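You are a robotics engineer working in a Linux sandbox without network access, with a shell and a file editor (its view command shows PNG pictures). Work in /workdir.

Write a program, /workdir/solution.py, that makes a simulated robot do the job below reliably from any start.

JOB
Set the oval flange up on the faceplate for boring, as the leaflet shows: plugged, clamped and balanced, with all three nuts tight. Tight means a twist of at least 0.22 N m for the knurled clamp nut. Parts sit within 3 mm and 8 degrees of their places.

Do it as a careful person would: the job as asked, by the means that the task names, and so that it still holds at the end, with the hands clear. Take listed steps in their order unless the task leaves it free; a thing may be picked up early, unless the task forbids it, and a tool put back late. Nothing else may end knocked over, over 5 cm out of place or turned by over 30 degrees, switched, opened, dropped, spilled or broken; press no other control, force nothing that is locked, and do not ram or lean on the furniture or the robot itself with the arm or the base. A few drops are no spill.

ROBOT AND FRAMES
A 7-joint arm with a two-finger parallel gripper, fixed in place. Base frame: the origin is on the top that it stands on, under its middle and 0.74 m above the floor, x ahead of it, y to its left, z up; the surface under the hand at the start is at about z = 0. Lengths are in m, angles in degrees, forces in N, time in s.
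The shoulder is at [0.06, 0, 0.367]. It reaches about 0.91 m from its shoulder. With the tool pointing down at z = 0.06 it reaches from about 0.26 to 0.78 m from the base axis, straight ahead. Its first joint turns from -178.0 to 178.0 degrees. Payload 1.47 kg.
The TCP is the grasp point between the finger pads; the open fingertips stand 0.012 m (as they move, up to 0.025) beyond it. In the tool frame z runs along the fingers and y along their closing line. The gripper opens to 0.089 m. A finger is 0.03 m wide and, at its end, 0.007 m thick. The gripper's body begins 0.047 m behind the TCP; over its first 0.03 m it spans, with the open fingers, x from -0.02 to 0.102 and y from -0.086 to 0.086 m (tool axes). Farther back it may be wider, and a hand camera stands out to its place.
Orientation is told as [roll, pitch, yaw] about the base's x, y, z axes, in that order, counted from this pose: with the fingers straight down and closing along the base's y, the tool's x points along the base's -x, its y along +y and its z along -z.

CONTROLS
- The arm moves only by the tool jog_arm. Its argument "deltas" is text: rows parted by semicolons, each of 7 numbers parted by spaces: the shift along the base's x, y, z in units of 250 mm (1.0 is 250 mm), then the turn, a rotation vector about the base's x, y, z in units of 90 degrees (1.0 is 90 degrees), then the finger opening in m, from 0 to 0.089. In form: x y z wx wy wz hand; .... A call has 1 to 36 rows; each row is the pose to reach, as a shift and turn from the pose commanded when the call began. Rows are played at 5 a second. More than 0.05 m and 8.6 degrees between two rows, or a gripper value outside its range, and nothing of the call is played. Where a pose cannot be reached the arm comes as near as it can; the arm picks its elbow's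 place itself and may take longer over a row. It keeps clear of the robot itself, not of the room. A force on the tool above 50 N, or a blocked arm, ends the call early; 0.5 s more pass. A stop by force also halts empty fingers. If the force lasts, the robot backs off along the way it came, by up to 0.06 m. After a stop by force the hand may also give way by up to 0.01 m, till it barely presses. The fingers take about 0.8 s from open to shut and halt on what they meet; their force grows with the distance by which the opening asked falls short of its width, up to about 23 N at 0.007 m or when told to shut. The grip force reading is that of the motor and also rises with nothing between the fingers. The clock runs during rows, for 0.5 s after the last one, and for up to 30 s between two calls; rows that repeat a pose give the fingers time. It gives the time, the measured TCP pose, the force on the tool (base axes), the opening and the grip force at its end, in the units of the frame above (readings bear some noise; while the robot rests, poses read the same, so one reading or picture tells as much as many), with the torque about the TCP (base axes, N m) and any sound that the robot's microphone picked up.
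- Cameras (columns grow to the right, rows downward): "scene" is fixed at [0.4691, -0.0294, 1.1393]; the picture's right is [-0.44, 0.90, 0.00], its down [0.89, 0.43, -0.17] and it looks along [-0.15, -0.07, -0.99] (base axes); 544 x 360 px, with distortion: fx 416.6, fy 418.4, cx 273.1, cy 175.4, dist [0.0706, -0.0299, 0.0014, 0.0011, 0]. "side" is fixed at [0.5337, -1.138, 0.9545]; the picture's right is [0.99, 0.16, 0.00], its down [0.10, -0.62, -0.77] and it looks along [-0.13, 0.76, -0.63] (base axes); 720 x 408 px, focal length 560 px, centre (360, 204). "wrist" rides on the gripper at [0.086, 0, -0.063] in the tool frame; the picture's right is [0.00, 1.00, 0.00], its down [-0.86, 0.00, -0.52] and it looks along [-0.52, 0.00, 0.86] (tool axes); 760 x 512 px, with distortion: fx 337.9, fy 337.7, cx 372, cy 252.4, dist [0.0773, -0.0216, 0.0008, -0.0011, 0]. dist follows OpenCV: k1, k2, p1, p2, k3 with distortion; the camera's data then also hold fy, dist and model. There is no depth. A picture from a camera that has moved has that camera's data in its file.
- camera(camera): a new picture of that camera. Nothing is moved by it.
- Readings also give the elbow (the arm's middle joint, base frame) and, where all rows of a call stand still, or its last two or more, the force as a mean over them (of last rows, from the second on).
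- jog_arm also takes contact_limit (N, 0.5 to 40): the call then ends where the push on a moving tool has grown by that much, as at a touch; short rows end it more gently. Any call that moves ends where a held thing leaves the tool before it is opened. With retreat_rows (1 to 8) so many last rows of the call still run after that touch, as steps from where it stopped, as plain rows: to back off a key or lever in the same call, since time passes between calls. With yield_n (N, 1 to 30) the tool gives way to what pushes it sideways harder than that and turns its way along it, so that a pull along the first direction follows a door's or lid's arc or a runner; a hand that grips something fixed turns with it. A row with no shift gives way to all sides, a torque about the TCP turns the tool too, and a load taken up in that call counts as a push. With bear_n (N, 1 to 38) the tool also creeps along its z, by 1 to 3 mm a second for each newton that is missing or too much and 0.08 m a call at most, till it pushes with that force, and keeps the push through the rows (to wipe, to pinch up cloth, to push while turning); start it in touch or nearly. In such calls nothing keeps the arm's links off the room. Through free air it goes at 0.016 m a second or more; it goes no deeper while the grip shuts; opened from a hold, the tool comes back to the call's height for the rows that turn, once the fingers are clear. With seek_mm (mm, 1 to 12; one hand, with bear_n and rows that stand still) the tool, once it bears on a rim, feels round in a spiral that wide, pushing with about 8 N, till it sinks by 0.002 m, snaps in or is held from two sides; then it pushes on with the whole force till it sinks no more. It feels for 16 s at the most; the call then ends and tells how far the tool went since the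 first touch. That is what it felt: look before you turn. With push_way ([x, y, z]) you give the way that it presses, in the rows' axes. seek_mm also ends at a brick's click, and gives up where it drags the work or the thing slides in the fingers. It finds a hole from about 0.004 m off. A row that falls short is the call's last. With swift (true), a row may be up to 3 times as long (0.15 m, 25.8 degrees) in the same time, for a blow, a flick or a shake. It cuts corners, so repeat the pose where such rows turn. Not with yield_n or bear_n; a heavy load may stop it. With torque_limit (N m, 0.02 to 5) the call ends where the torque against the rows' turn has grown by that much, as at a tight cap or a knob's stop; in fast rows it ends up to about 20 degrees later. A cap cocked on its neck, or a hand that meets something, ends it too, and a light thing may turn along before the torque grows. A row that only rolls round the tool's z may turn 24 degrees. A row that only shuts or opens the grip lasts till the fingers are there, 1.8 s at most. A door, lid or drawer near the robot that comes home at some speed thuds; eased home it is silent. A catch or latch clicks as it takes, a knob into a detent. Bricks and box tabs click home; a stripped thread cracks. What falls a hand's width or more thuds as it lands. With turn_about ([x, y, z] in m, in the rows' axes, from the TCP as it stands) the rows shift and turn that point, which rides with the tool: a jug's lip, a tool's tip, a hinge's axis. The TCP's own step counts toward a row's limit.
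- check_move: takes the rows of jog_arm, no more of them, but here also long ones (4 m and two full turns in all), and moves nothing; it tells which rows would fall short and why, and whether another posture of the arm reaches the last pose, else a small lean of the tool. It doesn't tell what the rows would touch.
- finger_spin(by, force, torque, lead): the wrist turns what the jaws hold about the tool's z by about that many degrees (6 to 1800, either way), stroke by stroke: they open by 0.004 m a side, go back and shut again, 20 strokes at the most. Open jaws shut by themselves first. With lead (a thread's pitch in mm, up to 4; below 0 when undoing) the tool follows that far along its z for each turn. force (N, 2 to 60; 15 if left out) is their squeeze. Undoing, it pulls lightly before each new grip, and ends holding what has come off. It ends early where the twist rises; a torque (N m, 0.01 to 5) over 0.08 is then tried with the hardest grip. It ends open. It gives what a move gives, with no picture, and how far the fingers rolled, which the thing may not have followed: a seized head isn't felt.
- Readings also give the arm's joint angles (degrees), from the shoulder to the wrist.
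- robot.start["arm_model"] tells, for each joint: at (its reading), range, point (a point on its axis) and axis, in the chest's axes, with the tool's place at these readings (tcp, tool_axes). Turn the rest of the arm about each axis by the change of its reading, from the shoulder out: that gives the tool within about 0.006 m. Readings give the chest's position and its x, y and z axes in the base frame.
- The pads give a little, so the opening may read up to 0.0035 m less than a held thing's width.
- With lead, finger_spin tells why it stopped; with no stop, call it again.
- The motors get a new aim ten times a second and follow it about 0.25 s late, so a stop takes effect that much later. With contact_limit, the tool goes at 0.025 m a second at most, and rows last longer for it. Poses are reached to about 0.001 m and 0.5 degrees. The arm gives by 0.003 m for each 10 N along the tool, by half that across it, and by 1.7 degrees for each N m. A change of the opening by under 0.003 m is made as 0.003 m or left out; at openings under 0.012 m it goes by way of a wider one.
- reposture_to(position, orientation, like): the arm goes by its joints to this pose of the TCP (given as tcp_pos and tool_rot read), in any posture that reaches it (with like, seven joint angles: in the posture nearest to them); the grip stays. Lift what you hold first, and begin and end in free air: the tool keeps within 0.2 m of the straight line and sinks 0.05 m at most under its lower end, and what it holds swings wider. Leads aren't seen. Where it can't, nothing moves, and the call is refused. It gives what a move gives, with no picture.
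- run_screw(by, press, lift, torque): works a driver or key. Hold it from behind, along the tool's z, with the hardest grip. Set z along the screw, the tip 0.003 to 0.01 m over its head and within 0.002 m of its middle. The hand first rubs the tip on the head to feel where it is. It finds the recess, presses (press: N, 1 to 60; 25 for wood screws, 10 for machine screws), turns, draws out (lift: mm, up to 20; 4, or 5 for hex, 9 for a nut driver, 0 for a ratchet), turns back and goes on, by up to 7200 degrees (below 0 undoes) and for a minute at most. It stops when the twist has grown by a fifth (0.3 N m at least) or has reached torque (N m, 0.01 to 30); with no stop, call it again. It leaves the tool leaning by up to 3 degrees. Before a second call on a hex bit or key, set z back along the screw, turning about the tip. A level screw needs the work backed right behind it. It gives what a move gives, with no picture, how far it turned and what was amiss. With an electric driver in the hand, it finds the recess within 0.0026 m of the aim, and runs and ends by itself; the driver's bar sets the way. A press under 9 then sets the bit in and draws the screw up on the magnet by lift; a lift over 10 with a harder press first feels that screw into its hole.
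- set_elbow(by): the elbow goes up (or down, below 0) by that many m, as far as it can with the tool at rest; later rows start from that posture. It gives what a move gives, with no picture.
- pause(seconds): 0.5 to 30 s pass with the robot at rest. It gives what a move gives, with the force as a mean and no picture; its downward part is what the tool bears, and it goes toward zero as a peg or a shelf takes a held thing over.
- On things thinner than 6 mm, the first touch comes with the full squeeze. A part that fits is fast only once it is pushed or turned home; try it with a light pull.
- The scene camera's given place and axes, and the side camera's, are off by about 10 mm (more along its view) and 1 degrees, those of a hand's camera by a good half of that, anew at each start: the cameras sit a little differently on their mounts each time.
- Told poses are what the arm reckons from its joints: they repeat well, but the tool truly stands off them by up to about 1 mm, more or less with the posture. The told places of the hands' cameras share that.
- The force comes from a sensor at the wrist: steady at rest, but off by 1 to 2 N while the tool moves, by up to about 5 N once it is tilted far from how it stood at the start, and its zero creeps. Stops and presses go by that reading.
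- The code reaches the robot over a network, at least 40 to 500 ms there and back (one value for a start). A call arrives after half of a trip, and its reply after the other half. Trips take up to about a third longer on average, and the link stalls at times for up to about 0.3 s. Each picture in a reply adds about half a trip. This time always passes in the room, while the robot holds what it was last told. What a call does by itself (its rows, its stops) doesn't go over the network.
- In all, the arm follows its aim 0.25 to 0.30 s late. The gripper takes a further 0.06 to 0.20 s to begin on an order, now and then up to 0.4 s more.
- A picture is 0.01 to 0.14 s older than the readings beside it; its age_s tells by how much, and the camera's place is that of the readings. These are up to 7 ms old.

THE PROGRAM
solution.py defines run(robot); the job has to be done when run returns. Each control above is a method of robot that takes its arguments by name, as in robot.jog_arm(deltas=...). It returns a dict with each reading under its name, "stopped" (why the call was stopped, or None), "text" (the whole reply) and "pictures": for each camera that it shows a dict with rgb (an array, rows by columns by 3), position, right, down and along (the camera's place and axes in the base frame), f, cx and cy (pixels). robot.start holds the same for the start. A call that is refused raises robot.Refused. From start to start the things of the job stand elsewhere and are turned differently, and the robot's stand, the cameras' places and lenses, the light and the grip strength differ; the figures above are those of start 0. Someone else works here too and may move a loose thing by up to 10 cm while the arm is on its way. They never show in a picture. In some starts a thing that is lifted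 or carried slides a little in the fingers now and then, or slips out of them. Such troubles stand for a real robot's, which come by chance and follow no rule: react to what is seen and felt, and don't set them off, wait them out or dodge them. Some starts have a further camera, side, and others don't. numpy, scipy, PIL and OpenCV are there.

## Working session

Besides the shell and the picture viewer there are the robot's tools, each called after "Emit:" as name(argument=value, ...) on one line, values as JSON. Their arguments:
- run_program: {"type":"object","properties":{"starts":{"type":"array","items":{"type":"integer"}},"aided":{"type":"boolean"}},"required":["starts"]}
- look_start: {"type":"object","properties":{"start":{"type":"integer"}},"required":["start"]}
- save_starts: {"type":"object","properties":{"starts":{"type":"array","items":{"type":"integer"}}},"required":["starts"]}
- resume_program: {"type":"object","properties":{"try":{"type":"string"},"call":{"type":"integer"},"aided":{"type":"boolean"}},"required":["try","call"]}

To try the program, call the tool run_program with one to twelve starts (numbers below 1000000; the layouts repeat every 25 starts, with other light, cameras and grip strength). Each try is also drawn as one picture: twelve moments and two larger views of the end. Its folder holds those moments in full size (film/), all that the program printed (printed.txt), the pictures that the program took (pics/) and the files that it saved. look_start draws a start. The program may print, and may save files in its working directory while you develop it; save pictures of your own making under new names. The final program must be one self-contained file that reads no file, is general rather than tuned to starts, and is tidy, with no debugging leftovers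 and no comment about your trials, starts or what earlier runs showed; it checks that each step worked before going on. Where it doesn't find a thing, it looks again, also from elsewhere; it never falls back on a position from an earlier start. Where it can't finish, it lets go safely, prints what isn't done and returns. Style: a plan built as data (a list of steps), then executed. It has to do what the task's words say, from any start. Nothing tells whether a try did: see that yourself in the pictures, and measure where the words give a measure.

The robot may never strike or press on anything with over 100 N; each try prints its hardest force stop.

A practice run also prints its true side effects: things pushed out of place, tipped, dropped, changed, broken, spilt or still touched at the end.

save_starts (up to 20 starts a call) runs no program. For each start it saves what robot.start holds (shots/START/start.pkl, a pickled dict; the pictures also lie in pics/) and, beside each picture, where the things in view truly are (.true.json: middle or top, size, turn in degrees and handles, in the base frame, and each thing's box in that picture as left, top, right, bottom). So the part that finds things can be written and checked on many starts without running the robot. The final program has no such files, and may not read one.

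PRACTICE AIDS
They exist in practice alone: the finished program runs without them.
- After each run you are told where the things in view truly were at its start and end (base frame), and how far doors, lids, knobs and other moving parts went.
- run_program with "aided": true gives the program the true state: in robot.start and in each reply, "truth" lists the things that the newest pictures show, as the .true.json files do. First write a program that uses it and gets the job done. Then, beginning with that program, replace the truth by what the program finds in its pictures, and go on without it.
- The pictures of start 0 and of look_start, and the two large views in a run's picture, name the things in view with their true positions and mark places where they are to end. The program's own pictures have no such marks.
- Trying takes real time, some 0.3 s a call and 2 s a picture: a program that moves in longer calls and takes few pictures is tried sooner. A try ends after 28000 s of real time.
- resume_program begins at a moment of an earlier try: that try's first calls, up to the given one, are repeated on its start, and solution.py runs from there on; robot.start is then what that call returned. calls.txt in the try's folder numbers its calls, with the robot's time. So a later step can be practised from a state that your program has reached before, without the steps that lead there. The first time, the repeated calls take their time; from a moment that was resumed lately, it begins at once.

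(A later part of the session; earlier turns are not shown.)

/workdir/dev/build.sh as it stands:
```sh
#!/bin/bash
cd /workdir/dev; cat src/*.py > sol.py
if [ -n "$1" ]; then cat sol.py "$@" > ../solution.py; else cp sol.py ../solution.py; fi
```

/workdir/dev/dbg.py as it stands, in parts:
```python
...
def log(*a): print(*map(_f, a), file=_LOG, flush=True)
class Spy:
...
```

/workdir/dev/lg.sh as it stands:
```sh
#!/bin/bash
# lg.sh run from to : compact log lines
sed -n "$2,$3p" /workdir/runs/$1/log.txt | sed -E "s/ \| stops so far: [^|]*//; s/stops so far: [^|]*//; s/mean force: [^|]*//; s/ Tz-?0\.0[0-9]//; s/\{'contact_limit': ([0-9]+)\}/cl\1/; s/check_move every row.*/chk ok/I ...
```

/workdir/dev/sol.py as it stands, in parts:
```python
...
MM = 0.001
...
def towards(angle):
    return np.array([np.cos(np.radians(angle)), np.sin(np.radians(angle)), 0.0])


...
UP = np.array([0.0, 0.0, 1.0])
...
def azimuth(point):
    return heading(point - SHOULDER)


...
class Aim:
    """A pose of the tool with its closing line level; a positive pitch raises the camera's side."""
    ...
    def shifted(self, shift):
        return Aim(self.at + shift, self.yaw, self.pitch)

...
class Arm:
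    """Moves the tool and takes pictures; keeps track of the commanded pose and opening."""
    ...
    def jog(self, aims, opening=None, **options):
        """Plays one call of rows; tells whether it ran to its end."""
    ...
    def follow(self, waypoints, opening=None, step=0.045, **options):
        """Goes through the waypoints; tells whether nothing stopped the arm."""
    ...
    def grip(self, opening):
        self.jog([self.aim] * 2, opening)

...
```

View /workdir/runs/021_start24/film.png

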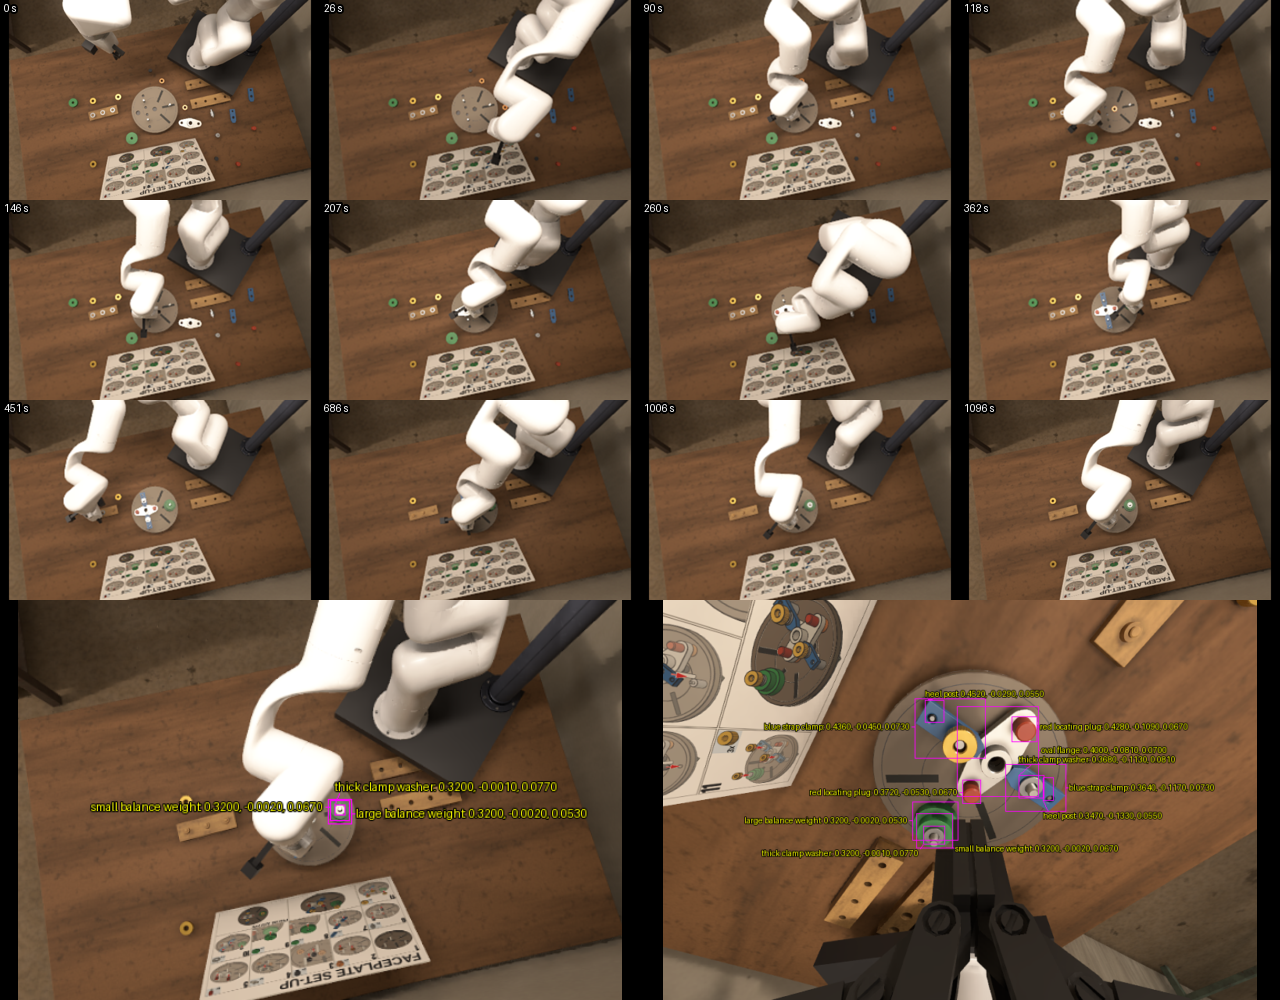

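```bash
cd /workdir/dev; ./lg.sh 021_start24 401 500 260
```

```text
> choose first clamp nut = Grasp(2.0 nut([412.7 -238.2 9.4] z[0.0, 0.0, 1.0] y-0 s0.92) Aim([412.7 -238.2 29.6] y150 tw184 p0.0) o42) 
 # 253 chk ok
 # 254 jog 10 t473 [412.5 -239.0 114.5] F [-0.1 -0.4 -0.6] w42.0 q -100 37 64 134 -55 42 35 
 # 255 jog 2 t474 [412.4 -238.2 74.9] F [0.1 -0.5 -0.5] w42.0 q -94 41 55 133 -61 38 39 
 # 256 pic 59
> recognise nut([412.7 -238.2 9.4] z[0.0, 0.0, 1.0] y-0 s0.92) = nut([413.0 -238.1 9.5] z[0.0, -0.0, 1.0] y0 s0.95) 
 # 257 jog 3 cl5 t477 [412.9 -238.6 28.8] F [0.0 -0.6 -0.3] w42.0 q -88 47 47 130 -70 35 44 
 # 258 jog 2 t479 [413.5 -238.2 29.0] F [0.1 -0.7 -0.2] w29.5 q -88 48 48 129 -69 36 43 
 # 259 jog 7 t481 [413.5 -238.5 116.9] F [-0.1 -0.4 -1.6] w29.5 q -100 37 64 134 -53 42 33 
> fetch first clamp nut = None nut([-0.0 0.0 20.2] z[0.0, -0.0, -1.0] y-30 s0.00) 
 # 260 chk ok
 # 261 jog 8 t483 [430.6 -51.3 135.9] F [0.0 -0.5 -1.4] w29.5 q -90 28 77 146 -47 38 56 
 # 262 pic 60
> measure_hold = None nut([-0.1 -0.1 19.3] z[0.0, -0.0, -1.0] y-30 s0.76) 
> line_up seat = Aim([430.2 -50.9 111.3] y150 tw158 p0.3) 0.0mm 
 # 263 jog 3 cl6 t486 [430.3 -50.9 120.9] F [-0.1 -0.9 -0.7] w29.5 q -85 28 71 146 -50 35 59 | stopped in row 2: touch
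> lower Aim([430.2 -50.9 111.3] y150 tw158 p0.3) 0.0mm 6 = 9.6mm 
 # 264 pic 61
> measure_hold = None nut([0.0 -0.1 17.2] z[0.01, -0.0, -1.0] y-30 s0.86) 
> is_over seat = True 
 # 265 fin 1 {'by': 1800, 'lead': 1.5, 'torque': 0.35} t550 [430.3 -50.6 115.1] F [0.1 -0.4 -0.5] w44.9 q -6 8 -1 149 0 22 143 | fingers rolled: 1020.0 | strokes: 7
 # 266 fin 1 {'by': 1800, 'lead': 1.5, 'torque': 0.35} t613 [430.5 -50.9 111.2] F [0.0 -0.4 -0.6] w44.9 q 13 10 -20 148 10 23 156 | fingers rolled: 920.0 | strokes: 6
 # 267 fin 1 {'by': 1800, 'lead': 1.5, 'torque': 0.35} t686 [429.8 -50.6 108.4] F [-0.2 -0.2 -0.5] w44.9 q -0 10 -7 149 5 22 38 | fingers rolled: 599.0 | strokes: 8
 # 268 fin 1 {'by': 1800, 'lead': 1.5, 'torque': 0.35} t746 [429.7 -50.8 108.4] F [-0.2 -0.4 -0.2] w44.9 q 52 20 -55 146 37 29 175 | fingers rolled: 700.0 | strokes: 7
 # 269 fin 1 {'by': 1800, 'lead': 1.5, 'torque': 0.35} t784 [430.1 -50.6 109.1] F [-0.2 -0.1 -0.3] w44.9 q 19 11 -25 148 13 24 44 | fingers rolled: 192.0 | strokes: 4 | stopped: it turns too hard, or the strokes slip, at about 0.23 N m
 # 270 fin 1 {'by': 1800, 'lead': 1.5, 'torque': 0.35} t816 [430.2 -50.7 109.0] F [-0.2 -0.2 -0.2] w44.9 q 32 13 -37 148 19 24 103 | fingers rolled: 204.0 | strokes: 4 | stopped: it turns too hard, or the strokes slip, at about 0.24 N m
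> screw_down = False 
 # 271 jog 2 t817 [430.0 -50.5 108.9] F [-0.2 -0.2 -0.3] w36.0 q 32 13 -37 148 19 23 103 
 # 272 jog 3 cl15 t820 [431.1 -50.0 169.3] F [-0.1 -0.2 -0.3] w36.0 q 36 -2 -44 148 -2 33 119 
 # 273 pic 62
> inspect 1 off [0.2 -0.2 0.6] tilt0 s0.92
 # 274 chk ok
 # 275 jog 6 t823 [423.7 -89.1 262.9] F [-0.3 -0.2 -0.5] w0.0 q 34 -20 -49 141 -12 53 93 
 # 276 pic 63
 # 277 chk ok
 # 278 jog 11 t826 [424.0 -46.6 266.2] F [-0.2 -0.2 -0.3] w0.0 q 39 -28 -43 149 -34 49 58 
 # 279 pic 64
 # 280 chk ok
 # 281 jog 15 t830 [425.4 -57.2 266.0] F [-0.4 -0.1 -0.2] w0.0 q 60 -49 -68 144 -43 60 -31 
 # 282 pic 65
> inspect 3 off [0.0 0.3 -0.5] tilt0 s0.93
> check first clamp nut = False 
 # 283 pic 66
> inspect 1 off [-0.4 -0.2 -0.4] tilt0 s0.87
 # 284 chk ok
 # 285 jog 19 t836 [425.5 -82.9 263.5] F [-0.3 -0.3 -0.2] w0.0 q 40 -20 -52 140 -17 55 73 
 # 286 jog 5 t838 [425.2 -87.9 262.8] F [0.0 0.0 -0.3] w0.0 q 36 -20 -50 141 -13 53 93 
 # 287 pic 67
 # 288 chk ok
 # 289 jog 11 t841 [424.1 -46.9 266.2] F [-0.1 -0.2 -0.5] w0.0 q 42 -29 -46 149 -36 50 60 
 # 290 pic 68
 # 291 chk ok
 # 292 jog 15 t845 [425.6 -57.7 266.0] F [-0.1 -0.1 -0.1] w0.0 q 60 -50 -68 144 -44 60 -30 
 # 293 pic 69
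> inspect 3 off [-0.1 0.3 -0.3] tilt0 s0.93
> check first clamp nut = False 
> recover first clamp nut the clamp nut does not sit right = None 
> choose first clamp nut = Grasp(2.0 nut([430.4 -50.7 91.7] z[-0.0, -0.0, 1.0] y-45 s0.93) Aim([430.4 -50.7 111.8] y170 tw178 p0.0) o42) 
 # 294 chk ok
 # 295 jog 12 t849 [430.8 -50.0 197.3] F [0.0 -0.2 -0.2] w42.0 q 68 -21 -77 145 -30 44 25 
 # 296 jog 2 t850 [430.5 -49.2 156.9] F [-0.2 -0.2 -0.4] w41.5 q 85 -16 -96 147 -29 35 23 
 # 297 pic 70
> recognise nut([430.4 -50.7 91.7] z[-0.0, -0.0, 1.0] y-45 s0.93) = nut([430.4 -50.5 91.7] z[0.0, -0.0, 1.0] y-0 s0.91) 
 # 298 jog 3 cl5 t853 [430.1 -51.1 111.9] F [-0.1 -0.2 -0.2] w41.5 q 107 -21 -120 147 -41 28 32 
 # 299 jog 2 t855 [430.1 -50.7 112.0] F [0.2 1.6 0.2] w30.0 q 107 -21 -120 147 -41 28 32 
 # 300 jog 7 t856 [430.4 -50.9 159.6] F [-0.4 -0.4 -0.5] w0.0 q 83 -14 -94 148 -26 34 21 | stopped in row 3: the held thing left the tool; the commanded pose is now the measured one
! fetch first clamp nut Trouble the clamp nut has left the fingers
 # 301 jog 3 cl15 t859 [430.6 -50.9 219.2] F [-0.3 -0.3 -0.5] w0.0 q 61 -23 -69 144 -29 48 24 
 # 302 pic 71
> inspect 1 off [0.3 0.6 -0.1] tilt0 s0.93
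 # 303 chk ok
 # 304 jog 15 t864 [424.4 -88.6 262.5] F [-0.2 -0.3 -0.4] w0.0 q 39 -21 -53 141 -15 53 95 
 # 305 pic 72
 # 306 chk ok
 # 307 jog 11 t867 [423.7 -47.6 266.3] F [-0.3 -0.4 -0.6] w0.0 q 44 -30 -48 149 -37 51 61 
 # 308 pic 73
 # 309 chk ok
 # 310 jog 15 t871 [426.2 -56.6 266.3] F [-0.3 -0.3 -0.4] w0.0 q 62 -52 -69 144 -46 62 -28 
 # 311 pic 74
> inspect 3 off [-0.0 0.2 0.2] tilt0 s0.92
> check first clamp nut = False 
> recover first clamp nut the clamp nut has left the fingers = None 
> choose first clamp nut = Grasp(2.0 nut([430.5 -50.8 92.2] z[-0.0, -0.0, 1.0] y-45 s0.92) Aim([430.5 -50.8 112.4] y170 tw178 p0.0) o42) 
 # 312 chk ok
 # 313 jog 11 t875 [430.4 -50.8 197.8] F [-0.3 -0.5 -0.4] w41.5 q 70 -24 -78 145 -34 46 28 
 # 314 jog 2 t876 [430.3 -50.1 157.9] F [0.0 -0.5 -0.5] w41.5 q 84 -21 -95 146 -35 37 28 
 # 315 pic 75
> recognise nut([430.5 -50.8 92.2] z[-0.0, -0.0, 1.0] y-45 s0.92) = nut([431.2 -50.6 92.2] z[0.0, -0.0, 1.0] y-0 s0.91) 
 # 316 jog 3 cl5 t879 [430.5 -50.1 113.0] F [-0.3 -0.4 -0.4] w41.5 q 102 -24 -116 146 -45 31 35 
 # 317 jog 2 t880 [430.4 -50.5 113.0] F [-0.9 -2.1 0.1] w30.0 q 102 -24 -116 146 -45 31 35 
 # 318 jog 7 t881 [429.5 -50.5 116.2] F [-0.8 -0.7 -0.5] w30.0 q 102 -23 -115 146 -43 31 34 | stopped in row 2: the force on the tool passed its limit at 50 N (the readings are from after the stop); the commanded pose is now the measured one
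! fetch first clamp nut Trouble the arm stopped on its way
 # 319 jog 3 cl15 t883 [430.9 -51.0 130.8] F [-1.0 -0.4 -0.7] w0.0 q 96 -21 -109 146 -39 33 31 | stopped in row 1: the held thing left the tool; the commanded pose is now the measured one
! recover first clamp nut the arm stopped on its way Trouble the clamp nut has left the fingers
 # 320 jog 3 cl15 t886 [431.0 -51.2 190.6] F [-0.3 -0.4 -0.5] w0.0 q 71 -22 -80 146 -32 43 26 
 # 321 pic 76
> inspect 1 off [0.3 0.7 0.1] tilt0 s0.92
 # 322 chk ok
 # 323 jog 15 t890 [425.8 -89.1 262.1] F [-0.3 -0.4 -0.3] w0.0 q 42 -22 -56 141 -17 54 96 
 # 324 pic 77
```

```bash
cd /workdir/runs; for d in 012_* 014_* 015_* 016_* 021_*; do [ -f $d/log.txt ] && echo "$d: $(grep ' fin ' $d/log.txt | sed -E 's/.*fingers rolled: ([0-9.-]+).*strokes: ([0-9]+)(.*)/\1 \3/; s/\.0 / /; s/ \| stops so far.*//; s/ *\| stopped: it turns too hard, or the strokes slip, at about ([0-9.]+) N m.*/S\1;/; s/ *\| stopped: the twist at the wrist rose.*/R;/' | cut -c1-30 | tr '\n' ' ' | tr -s ' ')"; done
```

```text
012_start50: 1030 900 257R; 1050 900 231R; 1030 910 246R; 
012_start52: 1080 900 208R; 1090 900 479R; 1070 900 209S0.34; 
012_start53: 
012_start57: 
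012_start59: 
012_start61: 1050 900 419 148R; 1070 900 208S0.33; 1060 900 250R; 
014_start53: 
014_start57: 
014_start59: 1050 900 234S0.28; 1030 900 260S0.26; 800 373R; 1030 900 255R; 
014_start75: 
014_start76: 1080 900 198R; 1080 890 208S0.33; 1130 890 183R; 
014_start78: 
014_start79: 1070 890 234R; 1080 900 381R; 1070 900 260R; 
014_start80: 
014_start81: 
014_start82: 1090 900 260R; 1090 900 198R; 1060 900 208R; 
014_start83: 1070 900 209S0.33; 1080 900 140S0.31; 1050 900 428R; 
014_start85: 
015_start102: 
015_start104: 
015_start105: 
015_start106: 1080 900 223R; 1080 900 721 183R; 1070 890 600 62R; 
015_start107: 1010 900 398R; 1040 900 234S0.33; 130 | stopped: the grip shut 
015_start108: 1050 910 353R; 1080 900 183S0.33; 1030 900 234S0.33; 
015_start110: 1070 900 440S0.33; 1080 900 208R; 1020 950 208S0.32; 
015_start111: 1050 900 234S0.32; 1070 900 260S0.27; 1060 900 234S0.31; 
016_start12: 1070 900 388S0.27; 1080 900 419 509S0.26; 158S0.27; 1030 900 363S0.30; 
016_start13: 1040 950 183S0.31; 1060 900 414S0.30; 1030 900 470 790 182R; 
016_start14: 1070 900 209S0.31; 1080 900 209R; 980 900 320S0.31; 
016_start15: 1070 900 209R; 1110 900 139R; 1030 940 244S0.32; 
016_start16: 
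016_start17: 1090 900 419 493R; 1020 900 259R; 1000 900 285R; 
016_start18: 1080 890 208S0.33; 1070 900 208R; 1060 900 575 449R; 
021_start19: 1030 900 286R; 1020 900 419 171R; 1000 900 292R; 
021_start20: 1100 900 599 508S0.30; 1080 900 470 672S0.31; 1070 900 445 683R; 
021_start21: 1070 900 363S0.30; 1080 900 419 509S0.31; 1070 900 419 149S0.26; 493R; 
021_start22: 1100 890 418 364R; 1070 900 402R; 1010 900 286R; 
021_start23: 1070 900 285S0.33; 1030 900 266R; 1000 900 285S0.32; 
021_start24: 1020 920 599 700 192S0.23; 204S0.24; 
021_start41: 1080 900 209S0.33; 1090 900 363S0.33; 1070 900 363R; 
```

```bash
cd /workdir/runs; ls 021_start24; sed -n 260,275p 021_start24/calls.txt | cut -c1-260; grep -n "fin " 021_start24/log.txt | cut -c1-330 | tail -3
```

```text
calls.txt
film
film.png
log.txt
pics
printed.txt
solution.py
states.pkl
260 481.1 s check_move
261 483.4 s jog_arm
262 483.5 s camera
263 485.7 s jog_arm
264 485.9 s camera
265 550.3 s finger_spin
266 612.8 s finger_spin
267 686.2 s finger_spin
268 746.4 s finger_spin
269 784.2 s finger_spin
270 816.2 s finger_spin
271 817.3 s jog_arm
272 820.5 s jog_arm
273 820.7 s camera
274 821.3 s check_move
275 823.1 s jog_arm
424:  # 268 fin 1 {'by': 1800, 'lead': 1.5, 'torque': 0.35} t746 [429.7 -50.8 108.4] F [-0.2 -0.4 -0.2] w44.9 q 52 20 -55 146 37 29 175 Tz0.01 mean force: [-0.44, 0.05, -0.03] | fingers rolled: 700.0 | strokes: 7
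425:  # 269 fin 1 {'by': 1800, 'lead': 1.5, 'torque': 0.35} t784 [430.1 -50.6 109.1] F [-0.2 -0.1 -0.3] w44.9 q 19 11 -25 148 13 24 44 Tz0.00 mean force: [-0.17, -0.19, -0.33] | fingers rolled: 192.0 | strokes: 4 | stopped: it turns too hard, or the strokes slip, at about 0.23 N m
426:  # 270 fin 1 {'by': 1800, 'lead': 1.5, 'torque': 0.35} t816 [430.2 -50.7 109.0] F [-0.2 -0.2 -0.2] w44.9 q 32 13 -37 148 19 24 103 Tz0.01 mean force: [-0.3, -0.21, -0.19] | fingers rolled: 204.0 | strokes: 4 | stopped: it turns too hard, or the strokes slip, at about 0.24 N m
```

```bash
cd /workdir/dev; cat > exp8.py <<'E'

def run(robot):
    r = Spy(robot); arm = Arm(r)
    def rd(tag):
        o = arm.reading
        log('@', tag, 'z%.1f' % (o['tcp_pos'][2]*1000), 'yaw%.1f' % o['tool_rot'][2], 'T', np.array(o['torque'])*1000, 'F', np.array(o['ft_force']), 'w%.1f' % (o['grip_width']*1000), 'g', o['gripper_force'], o['stopped'])
    rd('start')
    base = arm.aim; at = base.at.copy()
    yaw0 = azimuth(at) + 215
    for z in (0.109, 0.112, 0.115, 0.118, 0.109):
        at[2] = z
        arm.grip(0.040)
        arm.follow([Aim(at.copy(), yaw0)], 0.040); arm.jog([arm.aim]*3); rd('open')
        arm.grip(0.0); arm.jog([arm.aim]*3); rd('shut')
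        for k in range(5):
            a = Aim(at.copy(), yaw0 - 6 * (k + 1))
            arm.jog([a] * 3); rd('turn%d' % k)
        a = Aim(at.copy(), yaw0 - 70)
        arm.follow([a]); rd('long')
    arm.grip(0.04)
E
./build.sh dbg.py exp8.py
```

```text
(no output)
```

Emit:
resume_program(try="021_start24", call=270)

```text
start 24: the program ran to its end; ended at 902 s after 57 calls; force stops 0; side effects: none; picture: runs/022_start24/film.png
truly, at the start (base frame, m): oval flange middle [0.335, 0.124, 0.014], turned -61.0 degrees; locating bush middle [0.233, -0.1, 0.011], turned 170.0 degrees; rest button middle [0.219, -0.176, 0.011], turned -8.0 degrees; red locating plug middle [0.378, 0.399, 0.021], turned -25.0 degrees; heel post middle [0.316, 0.26, 0.021], turned -110.0 degrees; blue strap clamp middle [0.195, 0.281, 0.005], turned 126.0 degrees; locating bush middle [0.285, 0.064, 0.011], turned -60.0 degrees; rest button middle [0.41, 0.309, 0.011], turned 40.0 degrees; red locating plug middle [0.199, 0.384, 0.021], turned 118.0 degrees; heel post middle [0.237, 0.19, 0.01], turned 135.0 degrees; blue strap clamp middle [0.059, 0.304, 0.005], turned 126.0 degrees; large balance weight middle [0.543, -0.074, 0.007], turned 71.0 degrees; small balance weight middle [0.552, -0.407, 0.007], turned 28.0 degrees; thick clamp washer middle [0.48, -0.223, 0.023], turned -43.0 degrees; thick clamp washer middle [0.515, -0.256, 0.023], turned -43.0 degrees; thick clamp washer middle [0.55, -0.289, 0.023], turned -43.0 degrees
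truly, at the end (base frame, m): oval flange middle [0.4, -0.081, 0.07], turned -45.0 degrees; locating bush middle [0.428, -0.109, 0.045], turned 165.0 degrees; rest button middle [0.387, -0.093, 0.045], turned 72.0 degrees; red locating plug middle [0.428, -0.109, 0.067], turned -155.0 degrees; heel post middle [0.452, -0.029, 0.055], turned -116.0 degrees; blue strap clamp middle [0.436, -0.045, 0.073], turned -46.0 degrees; locating bush middle [0.371, -0.053, 0.045], turned -61.0 degrees; rest button middle [0.412, -0.069, 0.045], turned 30.0 degrees; red locating plug middle [0.372, -0.052, 0.067], turned 17.0 degrees; heel post middle [0.347, -0.133, 0.055], turned 115.0 degrees; blue strap clamp middle [0.364, -0.117, 0.073], turned 135.0 degrees; large balance weight middle [0.32, -0.002, 0.053], turned 66.0 degrees; small balance weight middle [0.32, -0.002, 0.067], turned 22.0 degrees; thick clamp washer middle [0.368, -0.113, 0.081], turned 32.0 degrees; thick clamp washer middle [0.32, -0.001, 0.077], turned -43.0 degrees; thick clamp washer middle [0.431, -0.051, 0.08], turned 28.0 degrees
```

```bash
cd /workdir/dev; grep '^@' ../runs/022_start24/log.txt | cut -c1-170
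```

```text
@ start z109.0 yaw55.7 T [20.0 -30.0 10.0] F [-0.2 -0.2 -0.2] w44.9 g 0.000 it turns too hard, or the strokes slip, at about 0.24 N m
@ open z108.6 yaw-152.6 T [30.0 -40.0 10.0] F [-0.4 -0.3 -0.2] w40.1 g 0.100 None
@ shut z108.6 yaw-152.5 T [-20.0 -40.0 10.0] F [-0.1 0.1 -0.2] w29.5 g 20.50 None
@ turn0 z108.6 yaw-158.3 T [0.0 0.0 90.0] F [0.2 -0.3 -0.2] w30.0 g 21.20 None
@ turn1 z108.6 yaw-164.4 T [-10.0 0.0 90.0] F [-0.2 -0.4 -0.1] w29.5 g 20.60 None
@ turn2 z108.6 yaw-170.6 T [50.0 -60.0 140.0] F [0.0 -0.5 -0.1] w30.0 g 20.60 None
@ turn3 z108.6 yaw-176.4 T [80.0 -20.0 150.0] F [-0.4 -0.5 -0.2] w29.5 g 21.00 None
@ turn4 z108.7 yaw177.5 T [40.0 -40.0 200.0] F [-0.5 -0.1 -0.2] w29.5 g 21.10 None
@ long z108.6 yaw137.3 T [80.0 -50.0 80.0] F [-0.6 -0.1 0.3] w29.5 g 20.60 None
@ open z111.8 yaw-152.8 T [-10.0 0.0 0.0] F [-0.1 0.0 -0.4] w40.1 g 0.000 None
@ shut z111.9 yaw-152.8 T [-50.0 -20.0 -30.0] F [0.6 -1.8 -0.3] w30.0 g 21.00 None
@ turn0 z111.9 yaw-158.5 T [20.0 -20.0 100.0] F [2.5 0.4 -0.2] w30.0 g 20.90 None
@ turn1 z112.0 yaw-164.7 T [60.0 10.0 120.0] F [0.3 -0.6 0.0] w29.5 g 21.10 None
@ turn2 z111.9 yaw-170.3 T [10.0 -20.0 190.0] F [-0.1 -0.4 -0.1] w30.0 g 20.90 None
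@ turn3 z111.9 yaw-176.4 T [70.0 -30.0 50.0] F [-0.3 -0.5 -0.2] w30.0 g 20.90 None
@ turn4 z111.9 yaw177.7 T [70.0 -70.0 100.0] F [0.4 -0.5 -0.2] w29.5 g 21.00 None
@ long z111.9 yaw137.5 T [10.0 -30.0 70.0] F [0.2 -1.0 -0.2] w30.0 g 20.70 None
@ open z114.5 yaw-152.6 T [20.0 -20.0 -10.0] F [-0.3 -0.2 -0.3] w40.3 g 0.100 None
@ shut z115.7 yaw-152.6 T [80.0 -30.0 0.0] F [-0.6 1.0 0.3] w29.5 g 21.10 None
@ turn0 z115.4 yaw-158.3 T [60.0 -10.0 150.0] F [0.2 -0.5 -0.3] w30.0 g 20.40 None
@ turn1 z115.4 yaw-164.5 T [20.0 -20.0 30.0] F [-0.5 -0.5 -0.4] w29.5 g 20.90 None
@ turn2 z115.4 yaw-170.4 T [40.0 -40.0 100.0] F [0.4 -0.8 -0.5] w30.0 g 21.40 None
@ turn3 z115.4 yaw-176.7 T [40.0 -20.0 130.0] F [-0.5 -0.6 -0.1] w30.0 g 20.40 None
@ turn4 z115.4 yaw177.8 T [30.0 -20.0 150.0] F [-0.3 -0.7 -0.4] w29.5 g 20.80 None
@ long z115.4 yaw137.5 T [30.0 -10.0 70.0] F [-0.2 -0.6 -0.2] w30.0 g 21.10 None
@ open z118.2 yaw-152.8 T [30.0 -20.0 0.0] F [-0.2 -0.4 -0.4] w40.3 g 0.000 None
@ shut z118.2 yaw-152.8 T [-20.0 -20.0 -20.0] F [-0.2 -0.2 -0.5] w29.5 g 20.60 None
@ turn0 z118.2 yaw-158.3 T [30.0 -10.0 150.0] F [0.0 -0.9 -0.3] w30.0 g 20.80 None
@ turn1 z118.2 yaw-164.4 T [50.0 -20.0 50.0] F [0.1 -0.8 -0.1] w29.5 g 20.70 None
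@ turn2 z118.2 yaw-170.3 T [70.0 -30.0 150.0] F [-0.3 -0.8 -0.2] w30.0 g 21.20 None
@ turn3 z118.2 yaw-176.2 T [-10.0 -70.0 140.0] F [-0.2 -0.8 -0.4] w30.0 g 20.40 None
@ turn4 z118.1 yaw177.7 T [70.0 -60.0 140.0] F [-0.3 -0.8 -0.6] w29.5 g 21.30 None
@ long z118.1 yaw137.4 T [70.0 -30.0 -10.0] F [-0.4 -0.6 -0.1] w30.0 g 21.30 None
@ open z109.3 yaw-152.9 T [40.0 -40.0 0.0] F [-0.3 -0.4 -0.5] w40.3 g 0.000 None
@ shut z109.3 yaw-152.8 T [-10.0 -10.0 60.0] F [-0.3 -0.4 -0.1] w29.5 g 21.00 None
@ turn0 z109.3 yaw-158.3 T [90.0 -20.0 190.0] F [0.0 -0.9 -0.3] w30.0 g 21.10 None
@ turn1 z109.3 yaw-164.6 T [50.0 -40.0 90.0] F [-0.4 -0.7 -0.2] w29.5 g 20.80 None
@ turn2 z109.3 yaw-170.6 T [100.0 -10.0 150.0] F [-0.1 -0.8 -0.3] w29.5 g 21.00 None
@ turn3 z109.3 yaw-176.4 T [50.0 -10.0 170.0] F [-0.2 -0.8 -0.3] w30.0 g 21.20 None
@ turn4 z109.3 yaw177.5 T [40.0 -10.0 170.0] F [-0.1 -1.3 -0.4] w29.5 g 20.60 None
@ long z109.1 yaw137.4 T [80.0 -60.0 100.0] F [0.2 -1.2 -0.6] w30.0 g 20.80 None
```

```bash
cd /workdir/dev; cat > exp8.py <<'E'

def run(robot):
    r = Spy(robot); arm = Arm(r)
    def rd(tag):
        o = arm.reading
        log('@', tag, 'z%.1f' % (o['tcp_pos'][2]*1000), 'yaw%.1f' % o['tool_rot'][2], 'T', np.array(o['torque'])*1000, 'F', np.array(o['ft_force']), 'w%.1f' % (o['grip_width']*1000), 'g', o['gripper_force'], o['stopped'])
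    def truth():
        o = robot.camera(camera='wrist')
        t = o.get('truth')
        log('@T', len(t), [x for x in t if 'nut' in str(x)])
    rd('start'); truth()
    base = arm.aim; at = base.at.copy()
    yaw0 = azimuth(at) + 215
    at[2] = 0.110
    arm.grip(0.040)
    arm.follow([Aim(at.copy(), yaw0)], 0.040); arm.jog([arm.aim]*3); rd('open'); truth()
    arm.grip(0.0); arm.jog([arm.aim]*3); rd('shut')
    for k in range(32):
        a = Aim(at.copy(), yaw0 - 2 * (k + 1))
        arm.jog([a]); rd('turn%d' % k)
    arm.grip(0.04); truth()
    for step in (2, 8, 23):
        for lim in (0.2, 0.25, 0.3, 0.35, 0.45):
            arm.follow([Aim(at.copy(), yaw0)], 0.040)
            arm.grip(0.0); arm.jog([arm.aim]*2)
            n = min(36, int(92 / step))
            arm.jog([Aim(at.copy(), yaw0 - step * (k + 1)) for k in range(n)], torque_limit=lim); rd('step%d lim%.2f' % (step, lim))
            stopped = arm.reading['stopped']
            arm.grip(0.04)
            if not stopped: break
        arm.follow([Aim(at.copy(), yaw0)], 0.040); truth()
E
./build.sh dbg.py exp8.py
```

```text
(no output)
```

Emit:
resume_program(try="021_start24", call=270, aided=true)

```text
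start 24: the program ran to its end; ended at 938 s after 83 calls; force stops 0; side effects: none; picture: runs/023_start24/film.png
truly, at the start (base frame, m): oval flange middle [0.335, 0.124, 0.014], turned -61.0 degrees; locating bush middle [0.233, -0.1, 0.011], turned 170.0 degrees; rest button middle [0.219, -0.176, 0.011], turned -8.0 degrees; red locating plug middle [0.378, 0.399, 0.021], turned -25.0 degrees; heel post middle [0.316, 0.26, 0.021], turned -110.0 degrees; blue strap clamp middle [0.195, 0.281, 0.005], turned 126.0 degrees; locating bush middle [0.285, 0.064, 0.011], turned -60.0 degrees; rest button middle [0.41, 0.309, 0.011], turned 40.0 degrees; red locating plug middle [0.199, 0.384, 0.021], turned 118.0 degrees; heel post middle [0.237, 0.19, 0.01], turned 135.0 degrees; blue strap clamp middle [0.059, 0.304, 0.005], turned 126.0 degrees; large balance weight middle [0.543, -0.074, 0.007], turned 71.0 degrees; small balance weight middle [0.552, -0.407, 0.007], turned 28.0 degrees; thick clamp washer middle [0.48, -0.223, 0.023], turned -43.0 degrees; thick clamp washer middle [0.515, -0.256, 0.023], turned -43.0 degrees; thick clamp washer middle [0.55, -0.289, 0.023], turned -43.0 degrees
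truly, at the end (base frame, m): oval flange middle [0.4, -0.081, 0.07], turned -45.0 degrees; locating bush middle [0.428, -0.109, 0.045], turned 165.0 degrees; red locating plug middle [0.428, -0.109, 0.067], turned -155.0 degrees; heel post middle [0.452, -0.029, 0.055], turned -116.0 degrees; blue strap clamp middle [0.436, -0.045, 0.073], turned -46.0 degrees; locating bush middle [0.372, -0.053, 0.045], turned -60.0 degrees; red locating plug middle [0.372, -0.052, 0.067], turned 17.0 degrees; heel post middle [0.347, -0.133, 0.055], turned 115.0 degrees; blue strap clamp middle [0.364, -0.117, 0.073], turned 135.0 degrees; large balance weight middle [0.32, -0.002, 0.053], turned 66.0 degrees; small balance weight middle [0.32, -0.002, 0.067], turned 22.0 degrees; thick clamp washer middle [0.368, -0.113, 0.081], turned 32.0 degrees; thick clamp washer middle [0.32, -0.001, 0.077], turned -43.0 degrees; thick clamp washer middle [0.431, -0.051, 0.08], turned 27.0 degrees; knurled clamp nut middle [0.431, -0.05, 0.092], turned -147.0 degrees; knurled clamp nut middle [0.733, -0.16, 0.009], turned -58.0 degrees
```

```bash
cd /workdir/dev; grep '^@' ../runs/023_start24/log.txt | cut -c1-250
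```

```text
@ start z109.0 yaw55.7 T [20.0 -30.0 10.0] F [-0.2 -0.2 -0.2] w44.9 g 0.000 it turns too hard, or the strokes slip, at about 0.24 N m
@T 16 [{'name': 'knurled clamp nut', 'centre': [0.431, -0.05, 0.092], 'size': [0.03, 0.03, 0.018], 'yaw': -142.0, 'tilt': 0, 'foot_top_z': [0.083, 0.101]}, {'name': 'knurled clamp nut', 'centre': [0.733, -0.16, 0.009], 'size': [0.03, 0.03, 0.018], 'y
@ open z110.1 yaw-152.8 T [10.0 -40.0 10.0] F [-0.3 -0.2 -0.2] w40.1 g 0.000 None
@T 16 [{'name': 'knurled clamp nut', 'centre': [0.431, -0.05, 0.092], 'size': [0.03, 0.03, 0.018], 'yaw': -142.0, 'tilt': 0, 'foot_top_z': [0.083, 0.101]}, {'name': 'knurled clamp nut', 'centre': [0.733, -0.16, 0.009], 'size': [0.03, 0.03, 0.018], 'y
@ shut z110.1 yaw-152.8 T [60.0 -80.0 40.0] F [-0.3 -0.8 -0.1] w29.5 g 20.90 None
@ turn0 z110.1 yaw-154.4 T [10.0 -20.0 230.0] F [0.4 -0.6 -0.2] w30.0 g 21.10 None
@ turn1 z110.1 yaw-156.4 T [10.0 -10.0 140.0] F [0.2 -0.4 -0.3] w30.0 g 21.20 None
@ turn2 z110.1 yaw-158.2 T [40.0 -40.0 100.0] F [-0.1 -0.3 0.0] w30.0 g 20.80 None
@ turn3 z110.1 yaw-160.5 T [30.0 -20.0 140.0] F [-0.1 -0.4 -0.1] w30.0 g 21.00 None
@ turn4 z110.1 yaw-162.4 T [70.0 20.0 120.0] F [0.0 -0.5 -0.3] w29.5 g 21.00 None
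@ turn5 z110.1 yaw-164.5 T [10.0 -30.0 140.0] F [0.0 -0.3 -0.4] w29.5 g 21.00 None
@ turn6 z110.1 yaw-166.5 T [40.0 -40.0 80.0] F [-0.6 -0.1 0.1] w29.5 g 21.40 None
@ turn7 z110.1 yaw-168.3 T [-30.0 -30.0 170.0] F [0.0 -0.5 -0.2] w29.5 g 20.80 None
@ turn8 z110.1 yaw-170.3 T [30.0 -30.0 210.0] F [-0.2 -0.8 -0.2] w30.0 g 20.90 None
@ turn9 z110.1 yaw-172.2 T [40.0 -40.0 220.0] F [-0.2 -0.5 -0.3] w30.0 g 20.80 None
@ turn10 z110.1 yaw-174.4 T [50.0 -30.0 160.0] F [0.0 -0.4 -0.2] w30.0 g 20.60 None
@ turn11 z110.1 yaw-176.3 T [0.0 10.0 160.0] F [0.1 -0.5 -0.3] w30.0 g 20.90 None
@ turn12 z110.1 yaw-178.2 T [20.0 -20.0 170.0] F [-0.1 -0.5 -0.2] w29.5 g 21.40 None
@ turn13 z110.1 yaw179.8 T [-30.0 0.0 200.0] F [0.0 -0.4 -0.2] w29.5 g 21.00 None
@ turn14 z110.0 yaw177.8 T [0.0 -10.0 200.0] F [0.2 -0.5 -0.5] w29.5 g 21.20 None
@ turn15 z110.0 yaw175.5 T [0.0 0.0 220.0] F [0.0 -0.7 -0.2] w29.5 g 20.90 None
@ turn16 z110.0 yaw173.7 T [-50.0 -40.0 200.0] F [0.5 -2.4 -0.2] w30.0 g 20.90 None
@ turn17 z110.0 yaw171.6 T [-30.0 -10.0 180.0] F [0.0 -0.9 -0.3] w30.0 g 20.90 None
@ turn18 z110.0 yaw169.8 T [70.0 -30.0 130.0] F [0.0 -0.6 -0.3] w30.0 g 20.70 None
@ turn19 z110.0 yaw167.5 T [-10.0 10.0 140.0] F [0.0 -0.2 -0.2] w29.5 g 20.90 None
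@ turn20 z110.0 yaw165.6 T [-10.0 -10.0 130.0] F [-0.1 -0.4 -0.3] w29.5 g 20.50 None
@ turn21 z110.0 yaw163.7 T [30.0 -10.0 150.0] F [-0.2 -0.5 -0.3] w29.5 g 20.60 None
@ turn22 z110.0 yaw161.6 T [-60.0 10.0 140.0] F [0.0 -0.3 -0.4] w29.5 g 20.70 None
@ turn23 z110.0 yaw159.8 T [40.0 -40.0 190.0] F [-0.3 -0.6 -0.2] w29.5 g 21.40 None
@ turn24 z110.0 yaw157.5 T [0.0 -30.0 170.0] F [-0.4 -0.5 0.0] w30.0 g 21.10 None
@ turn25 z110.0 yaw155.8 T [20.0 -10.0 210.0] F [-0.4 -0.3 -0.2] w30.0 g 21.00 None
@ turn26 z110.0 yaw153.8 T [0.0 30.0 180.0] F [-0.1 -0.4 -0.2] w30.0 g 21.10 None
@ turn27 z110.0 yaw151.4 T [10.0 -30.0 180.0] F [-0.2 -0.3 -0.3] w29.5 g 20.80 None
@ turn28 z110.0 yaw149.7 T [-20.0 0.0 190.0] F [-0.1 -0.2 -0.1] w29.5 g 20.60 None
@ turn29 z110.0 yaw147.7 T [-10.0 10.0 190.0] F [-0.3 -0.3 -0.1] w29.5 g 20.50 None
@ turn30 z110.0 yaw145.8 T [40.0 -50.0 190.0] F [-0.4 -0.6 -0.2] w29.5 g 21.40 None
@ turn31 z110.0 yaw143.6 T [20.0 -20.0 220.0] F [-0.4 -0.6 -0.2] w30.0 g 20.80 None
@T 16 [{'name': 'knurled clamp nut', 'centre': [0.431, -0.05, 0.092], 'size': [0.03, 0.03, 0.018], 'yaw': -145.0, 'tilt': 0, 'foot_top_z': [0.083, 0.101]}, {'name': 'knurled clamp nut', 'centre': [0.733, -0.16, 0.009], 'size': [0.03, 0.03, 0.018], 'y
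@ step2 lim0.20 z109.7 yaw-153.5 T [60.0 0.0 -100.0] F [-0.4 -0.2 0.0] w29.5 g 21.20 stopped in row 3: the torque grew by the amount asked; the commanded pose is now the measured one
@ step2 lim0.25 z109.7 yaw154.0 T [-10.0 -30.0 -90.0] F [-0.2 0.1 -0.3] w30.0 g 21.20 stopped in row 28: the torque grew by the amount asked; the commanded pose is now the measured one
@ step2 lim0.30 z109.6 yaw136.0 T [60.0 -20.0 140.0] F [-0.2 -0.5 -0.4] w30.0 g 21.40 None
@T 16 [{'name': 'knurled clamp nut', 'centre': [0.431, -0.05, 0.092], 'size': [0.03, 0.03, 0.018], 'yaw': -147.0, 'tilt': 0, 'foot_top_z': [0.083, 0.101]}, {'name': 'knurled clamp nut', 'centre': [0.733, -0.16, 0.009], 'size': [0.03, 0.03, 0.018], 'y
@ step8 lim0.20 z109.6 yaw-156.4 T [100.0 -10.0 -90.0] F [-0.3 -1.5 -0.3] w29.5 g 20.90 stopped in row 2: the torque grew by the amount asked; the commanded pose is now the measured one
@ step8 lim0.25 z110.0 yaw119.9 T [70.0 -40.0 150.0] F [-1.0 -0.7 -0.1] w29.5 g 21.10 None
@T 16 [{'name': 'knurled clamp nut', 'centre': [0.431, -0.05, 0.092], 'size': [0.03, 0.03, 0.018], 'yaw': -147.0, 'tilt': 0, 'foot_top_z': [0.083, 0.101]}, {'name': 'knurled clamp nut', 'centre': [0.733, -0.16, 0.009], 'size': [0.03, 0.03, 0.018], 'y
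@ step23 lim0.20 z109.8 yaw-158.8 T [10.0 -50.0 -100.0] F [-1.2 -1.5 -0.2] w30.0 g 21.00 stopped in row 2: the torque grew by the amount asked; the commanded pose is now the measured one
@ step23 lim0.25 z109.7 yaw116.0 T [60.0 -40.0 120.0] F [-2.4 -0.4 -0.2] w29.5 g 20.20 None
@T 16 [{'name': 'knurled clamp nut', 'centre': [0.431, -0.05, 0.092], 'size': [0.03, 0.03, 0.018], 'yaw': -147.0, 'tilt': 0, 'foot_top_z': [0.083, 0.101]}, {'name': 'knurled clamp nut', 'centre': [0.733, -0.16, 0.009], 'size': [0.03, 0.03, 0.018], 'y
```

```bash
cd /workdir/dev; cat > exp8.py <<'E'

def run(robot):
    r = Spy(robot); arm = Arm(r)
    def truth():
        t = robot.camera(camera='wrist').get('truth')
        return [(x['centre'], x['yaw']) for x in t if 'nut' in x['name']][:1]
    at = np.array([0.4305, -0.0505, 0.110])
    yaw0 = azimuth(at) + 200
    def trial(tag, opening, dy=0, dx=0, dz=0, pitch=0, **opt):
        def aim(k, f=1):
            y = yaw0 - 3 * k
            return Aim(at + f * (dy * MM * towards(y + 90) + dx * MM * towards(y)) + dz * MM * UP, y, pitch * f)
        arm.follow([Aim(at + 0.025 * UP * (opening > 0), arm.aim.yaw)], 0.040)
        arm.follow([Aim(at + 0.025 * UP * (opening > 0), yaw0)], opening or 0.040)
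        arm.follow([aim(0, 0)], contact_limit=5)
        arm.grip(opening)
        arm.jog([aim(0)] * 2, **opt)
        ts, fs = [], []
        for k in range(1, 8):
            a = aim(k)
            if opt: a = Aim(arm.aim.at, a.yaw)
            arm.jog([a] * 2, **opt); o = arm.reading
            ts.append(round(o['torque'][2] * 100)); fs.append(np.linalg.norm(o['ft_force']))
        w = arm.width; f = o['ft_force']
        if opening: arm.follow([arm.aim.shifted(UP * 0.02)])
        else: arm.jog([aim(7, 0)] * 2)
        arm.grip(0.04)
        log('@', tag, ts, 'F', np.mean(fs), np.array(f), 'w%.1f' % (w * 1000), truth(), o['stopped'])
    log('@', truth())
    trial('plain', 0)
    trial('dy2', 0, dy=2)
    trial('dy4', 0, dy=4)
    trial('top', 0.016, dz=14, bear_n=30)
E
./build.sh dbg.py exp8.py
```

```text
(no output)
```

Emit:
resume_program(try="021_start24", call=270, aided=true)

```text
start 24: the program ran to its end; ended at 884 s after 62 calls; force stops 0; side effects: none; picture: runs/024_start24/film.png
truly, at the start (base frame, m): oval flange middle [0.335, 0.124, 0.014], turned -61.0 degrees; locating bush middle [0.233, -0.1, 0.011], turned 170.0 degrees; rest button middle [0.219, -0.176, 0.011], turned -8.0 degrees; red locating plug middle [0.378, 0.399, 0.021], turned -25.0 degrees; heel post middle [0.316, 0.26, 0.021], turned -110.0 degrees; blue strap clamp middle [0.195, 0.281, 0.005], turned 126.0 degrees; locating bush middle [0.285, 0.064, 0.011], turned -60.0 degrees; rest button middle [0.41, 0.309, 0.011], turned 40.0 degrees; red locating plug middle [0.199, 0.384, 0.021], turned 118.0 degrees; heel post middle [0.237, 0.19, 0.01], turned 135.0 degrees; blue strap clamp middle [0.059, 0.304, 0.005], turned 126.0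 degrees; large balance weight middle [0.543, -0.074, 0.007], turned 71.0 degrees; small balance weight middle [0.552, -0.407, 0.007], turned 28.0 degrees; thick clamp washer middle [0.48, -0.223, 0.023], turned -43.0 degrees; thick clamp washer middle [0.515, -0.256, 0.023], turned -43.0 degrees; thick clamp washer middle [0.55, -0.289, 0.023], turned -43.0 degrees
truly, at the end (base frame, m): oval flange middle [0.4, -0.081, 0.07], turned -45.0 degrees; locating bush middle [0.428, -0.109, 0.045], turned 165.0 degrees; red locating plug middle [0.428, -0.109, 0.067], turned -155.0 degrees; heel post middle [0.452, -0.029, 0.055], turned -116.0 degrees; blue strap clamp middle [0.436, -0.045, 0.073], turned -46.0 degrees; rest button middle [0.412, -0.069, 0.045], turned 30.0 degrees; red locating plug middle [0.372, -0.052, 0.067], turned 17.0 degrees; heel post middle [0.347, -0.133, 0.055], turned 115.0 degrees; blue strap clamp middle [0.364, -0.117, 0.073], turned 135.0 degrees; large balance weight middle [0.32, -0.002, 0.053], turned 66.0 degrees; small balance weight middle [0.32, -0.002, 0.067], turned 22.0 degrees; thick clamp washer middle [0.368, -0.113, 0.081], turned 32.0 degrees; thick clamp washer middle [0.32, -0.001, 0.077], turned -43.0 degrees; thick clamp washer middle [0.431, -0.051, 0.08], turned 28.0 degrees; knurled clamp nut middle [0.431, -0.05, 0.092], turned -145.0 degrees; knurled clamp nut middle [0.733, -0.16, 0.009], turned -58.0 degrees
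```

```bash
cd /workdir/dev; grep '^@' ../runs/024_start24/log.txt | cut -c1-250
```

```text
@ [([0.431, -0.05, 0.092], -142.0)]
@ plain [16, 12, 11, 14, 14, 20, 18] F 0.68 [0.0 -0.5 -0.3] w30.0 [([0.431, -0.05, 0.092], -143.0)] None
@ dy2 [17, 20, 13, 15, 17, 19, 16] F 4.05 [0.5 4.1 -0.2] w30.0 [([0.431, -0.05, 0.092], -143.0)] None
@ dy4 [12, 13, 13, 17, 20, 18, 16] F 6.95 [-1.3 7.3 -0.3] w30.0 [([0.431, -0.05, 0.092], -144.0)] None
@ top [23, 24, 23, 24, 25, 22, 20] F 31.29 [-7.4 -1.0 29.7] w16.8 [([0.431, -0.05, 0.092], -145.0)] None
```

```bash
cd /workdir/dev; cat > exp8.py <<'E'

def run(robot):
    r = Spy(robot); arm = Arm(r)
    def truth():
        t = robot.camera(camera='wrist').get('truth')
        return [(x['centre'], x['yaw']) for x in t if 'nut' in x['name']][:1]
    at = np.array([0.4305, -0.0505, 0.135])
    yaw0 = azimuth(at) + 200
    def trial(tag, opening, force, step):
        arm.follow([Aim(at, arm.aim.yaw)])
        arm.follow([Aim(at, yaw0)], opening)
        arm.follow([Aim(at - 0.015 * UP, yaw0)], contact_limit=5)
        z = arm.aim.at[2]
        arm.jog([arm.aim] * 6, bear_n=force)
        ts, fs = [round(arm.reading['torque'][2] * 100)], [np.array(arm.reading['ft_force'])]
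        for k in range(3):
            a = arm.aim
            arm.jog([Aim(np.r_[at[:2], a.at[2]], a.yaw - step * (i + 1)) for i in range(int(30 / step))], bear_n=force); o = arm.reading
            ts.append(round(o['torque'][2] * 100)); fs.append(np.array(o['ft_force']))
        w = arm.width
        arm.follow([arm.aim.shifted(UP * 0.02)])
        log('@', tag, 'z', z * 1000, ts, 'F', *fs, 'w%.1f' % (w * 1000), truth(), o['stopped'])
    log('@', truth())
    trial('o22', 0.022, 36, 3)
    trial('o24', 0.024, 36, 6)
    trial('o25', 0.025, 38, 2)
E
./build.sh dbg.py exp8.py
```

```text
(no output)
```

Emit:
resume_program(try="021_start24", call=270, aided=true)

```text
start 24: the program ran to its end; ended at 865 s after 29 calls; force stops 0; side effects: none; picture: runs/025_start24/film.png
truly, at the start (base frame, m): oval flange middle [0.335, 0.124, 0.014], turned -61.0 degrees; locating bush middle [0.233, -0.1, 0.011], turned 170.0 degrees; rest button middle [0.219, -0.176, 0.011], turned -8.0 degrees; red locating plug middle [0.378, 0.399, 0.021], turned -25.0 degrees; heel post middle [0.316, 0.26, 0.021], turned -110.0 degrees; blue strap clamp middle [0.195, 0.281, 0.005], turned 126.0 degrees; locating bush middle [0.285, 0.064, 0.011], turned -60.0 degrees; rest button middle [0.41, 0.309, 0.011], turned 40.0 degrees; red locating plug middle [0.199, 0.384, 0.021], turned 118.0 degrees; heel post middle [0.237, 0.19, 0.01], turned 135.0 degrees; blue strap clamp middle [0.059, 0.304, 0.005], turned 126.0 degrees; large balance weight middle [0.543, -0.074, 0.007], turned 71.0 degrees; small balance weight middle [0.552, -0.407, 0.007], turned 28.0 degrees; thick clamp washer middle [0.48, -0.223, 0.023], turned -43.0 degrees; thick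 clamp washer middle [0.515, -0.256, 0.023], turned -43.0 degrees; thick clamp washer middle [0.55, -0.289, 0.023], turned -43.0 degrees
truly, at the end (base frame, m): oval flange middle [0.4, -0.081, 0.07], turned -45.0 degrees; locating bush middle [0.428, -0.109, 0.045], turned 165.0 degrees; red locating plug middle [0.428, -0.109, 0.067], turned -155.0 degrees; heel post middle [0.452, -0.029, 0.055], turned -116.0 degrees; blue strap clamp middle [0.436, -0.045, 0.073], turned -46.0 degrees; rest button middle [0.412, -0.069, 0.045], turned 30.0 degrees; red locating plug middle [0.372, -0.052, 0.067], turned 17.0 degrees; heel post middle [0.347, -0.133, 0.055], turned 115.0 degrees; blue strap clamp middle [0.364, -0.117, 0.073], turned 135.0 degrees; large balance weight middle [0.32, -0.002, 0.053], turned 66.0 degrees; small balance weight middle [0.32, -0.002, 0.067], turned 22.0 degrees; thick clamp washer middle [0.368, -0.113, 0.081], turned 32.0 degrees; thick clamp washer middle [0.32, -0.001, 0.077], turned -43.0 degrees; thick clamp washer middle [0.431, -0.051, 0.08], turned 28.0 degrees; knurled clamp nut middle [0.431, -0.05, 0.092], turned -142.0 degrees; knurled clamp nut middle [0.733, -0.16, 0.009], turned -58.0 degrees
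```

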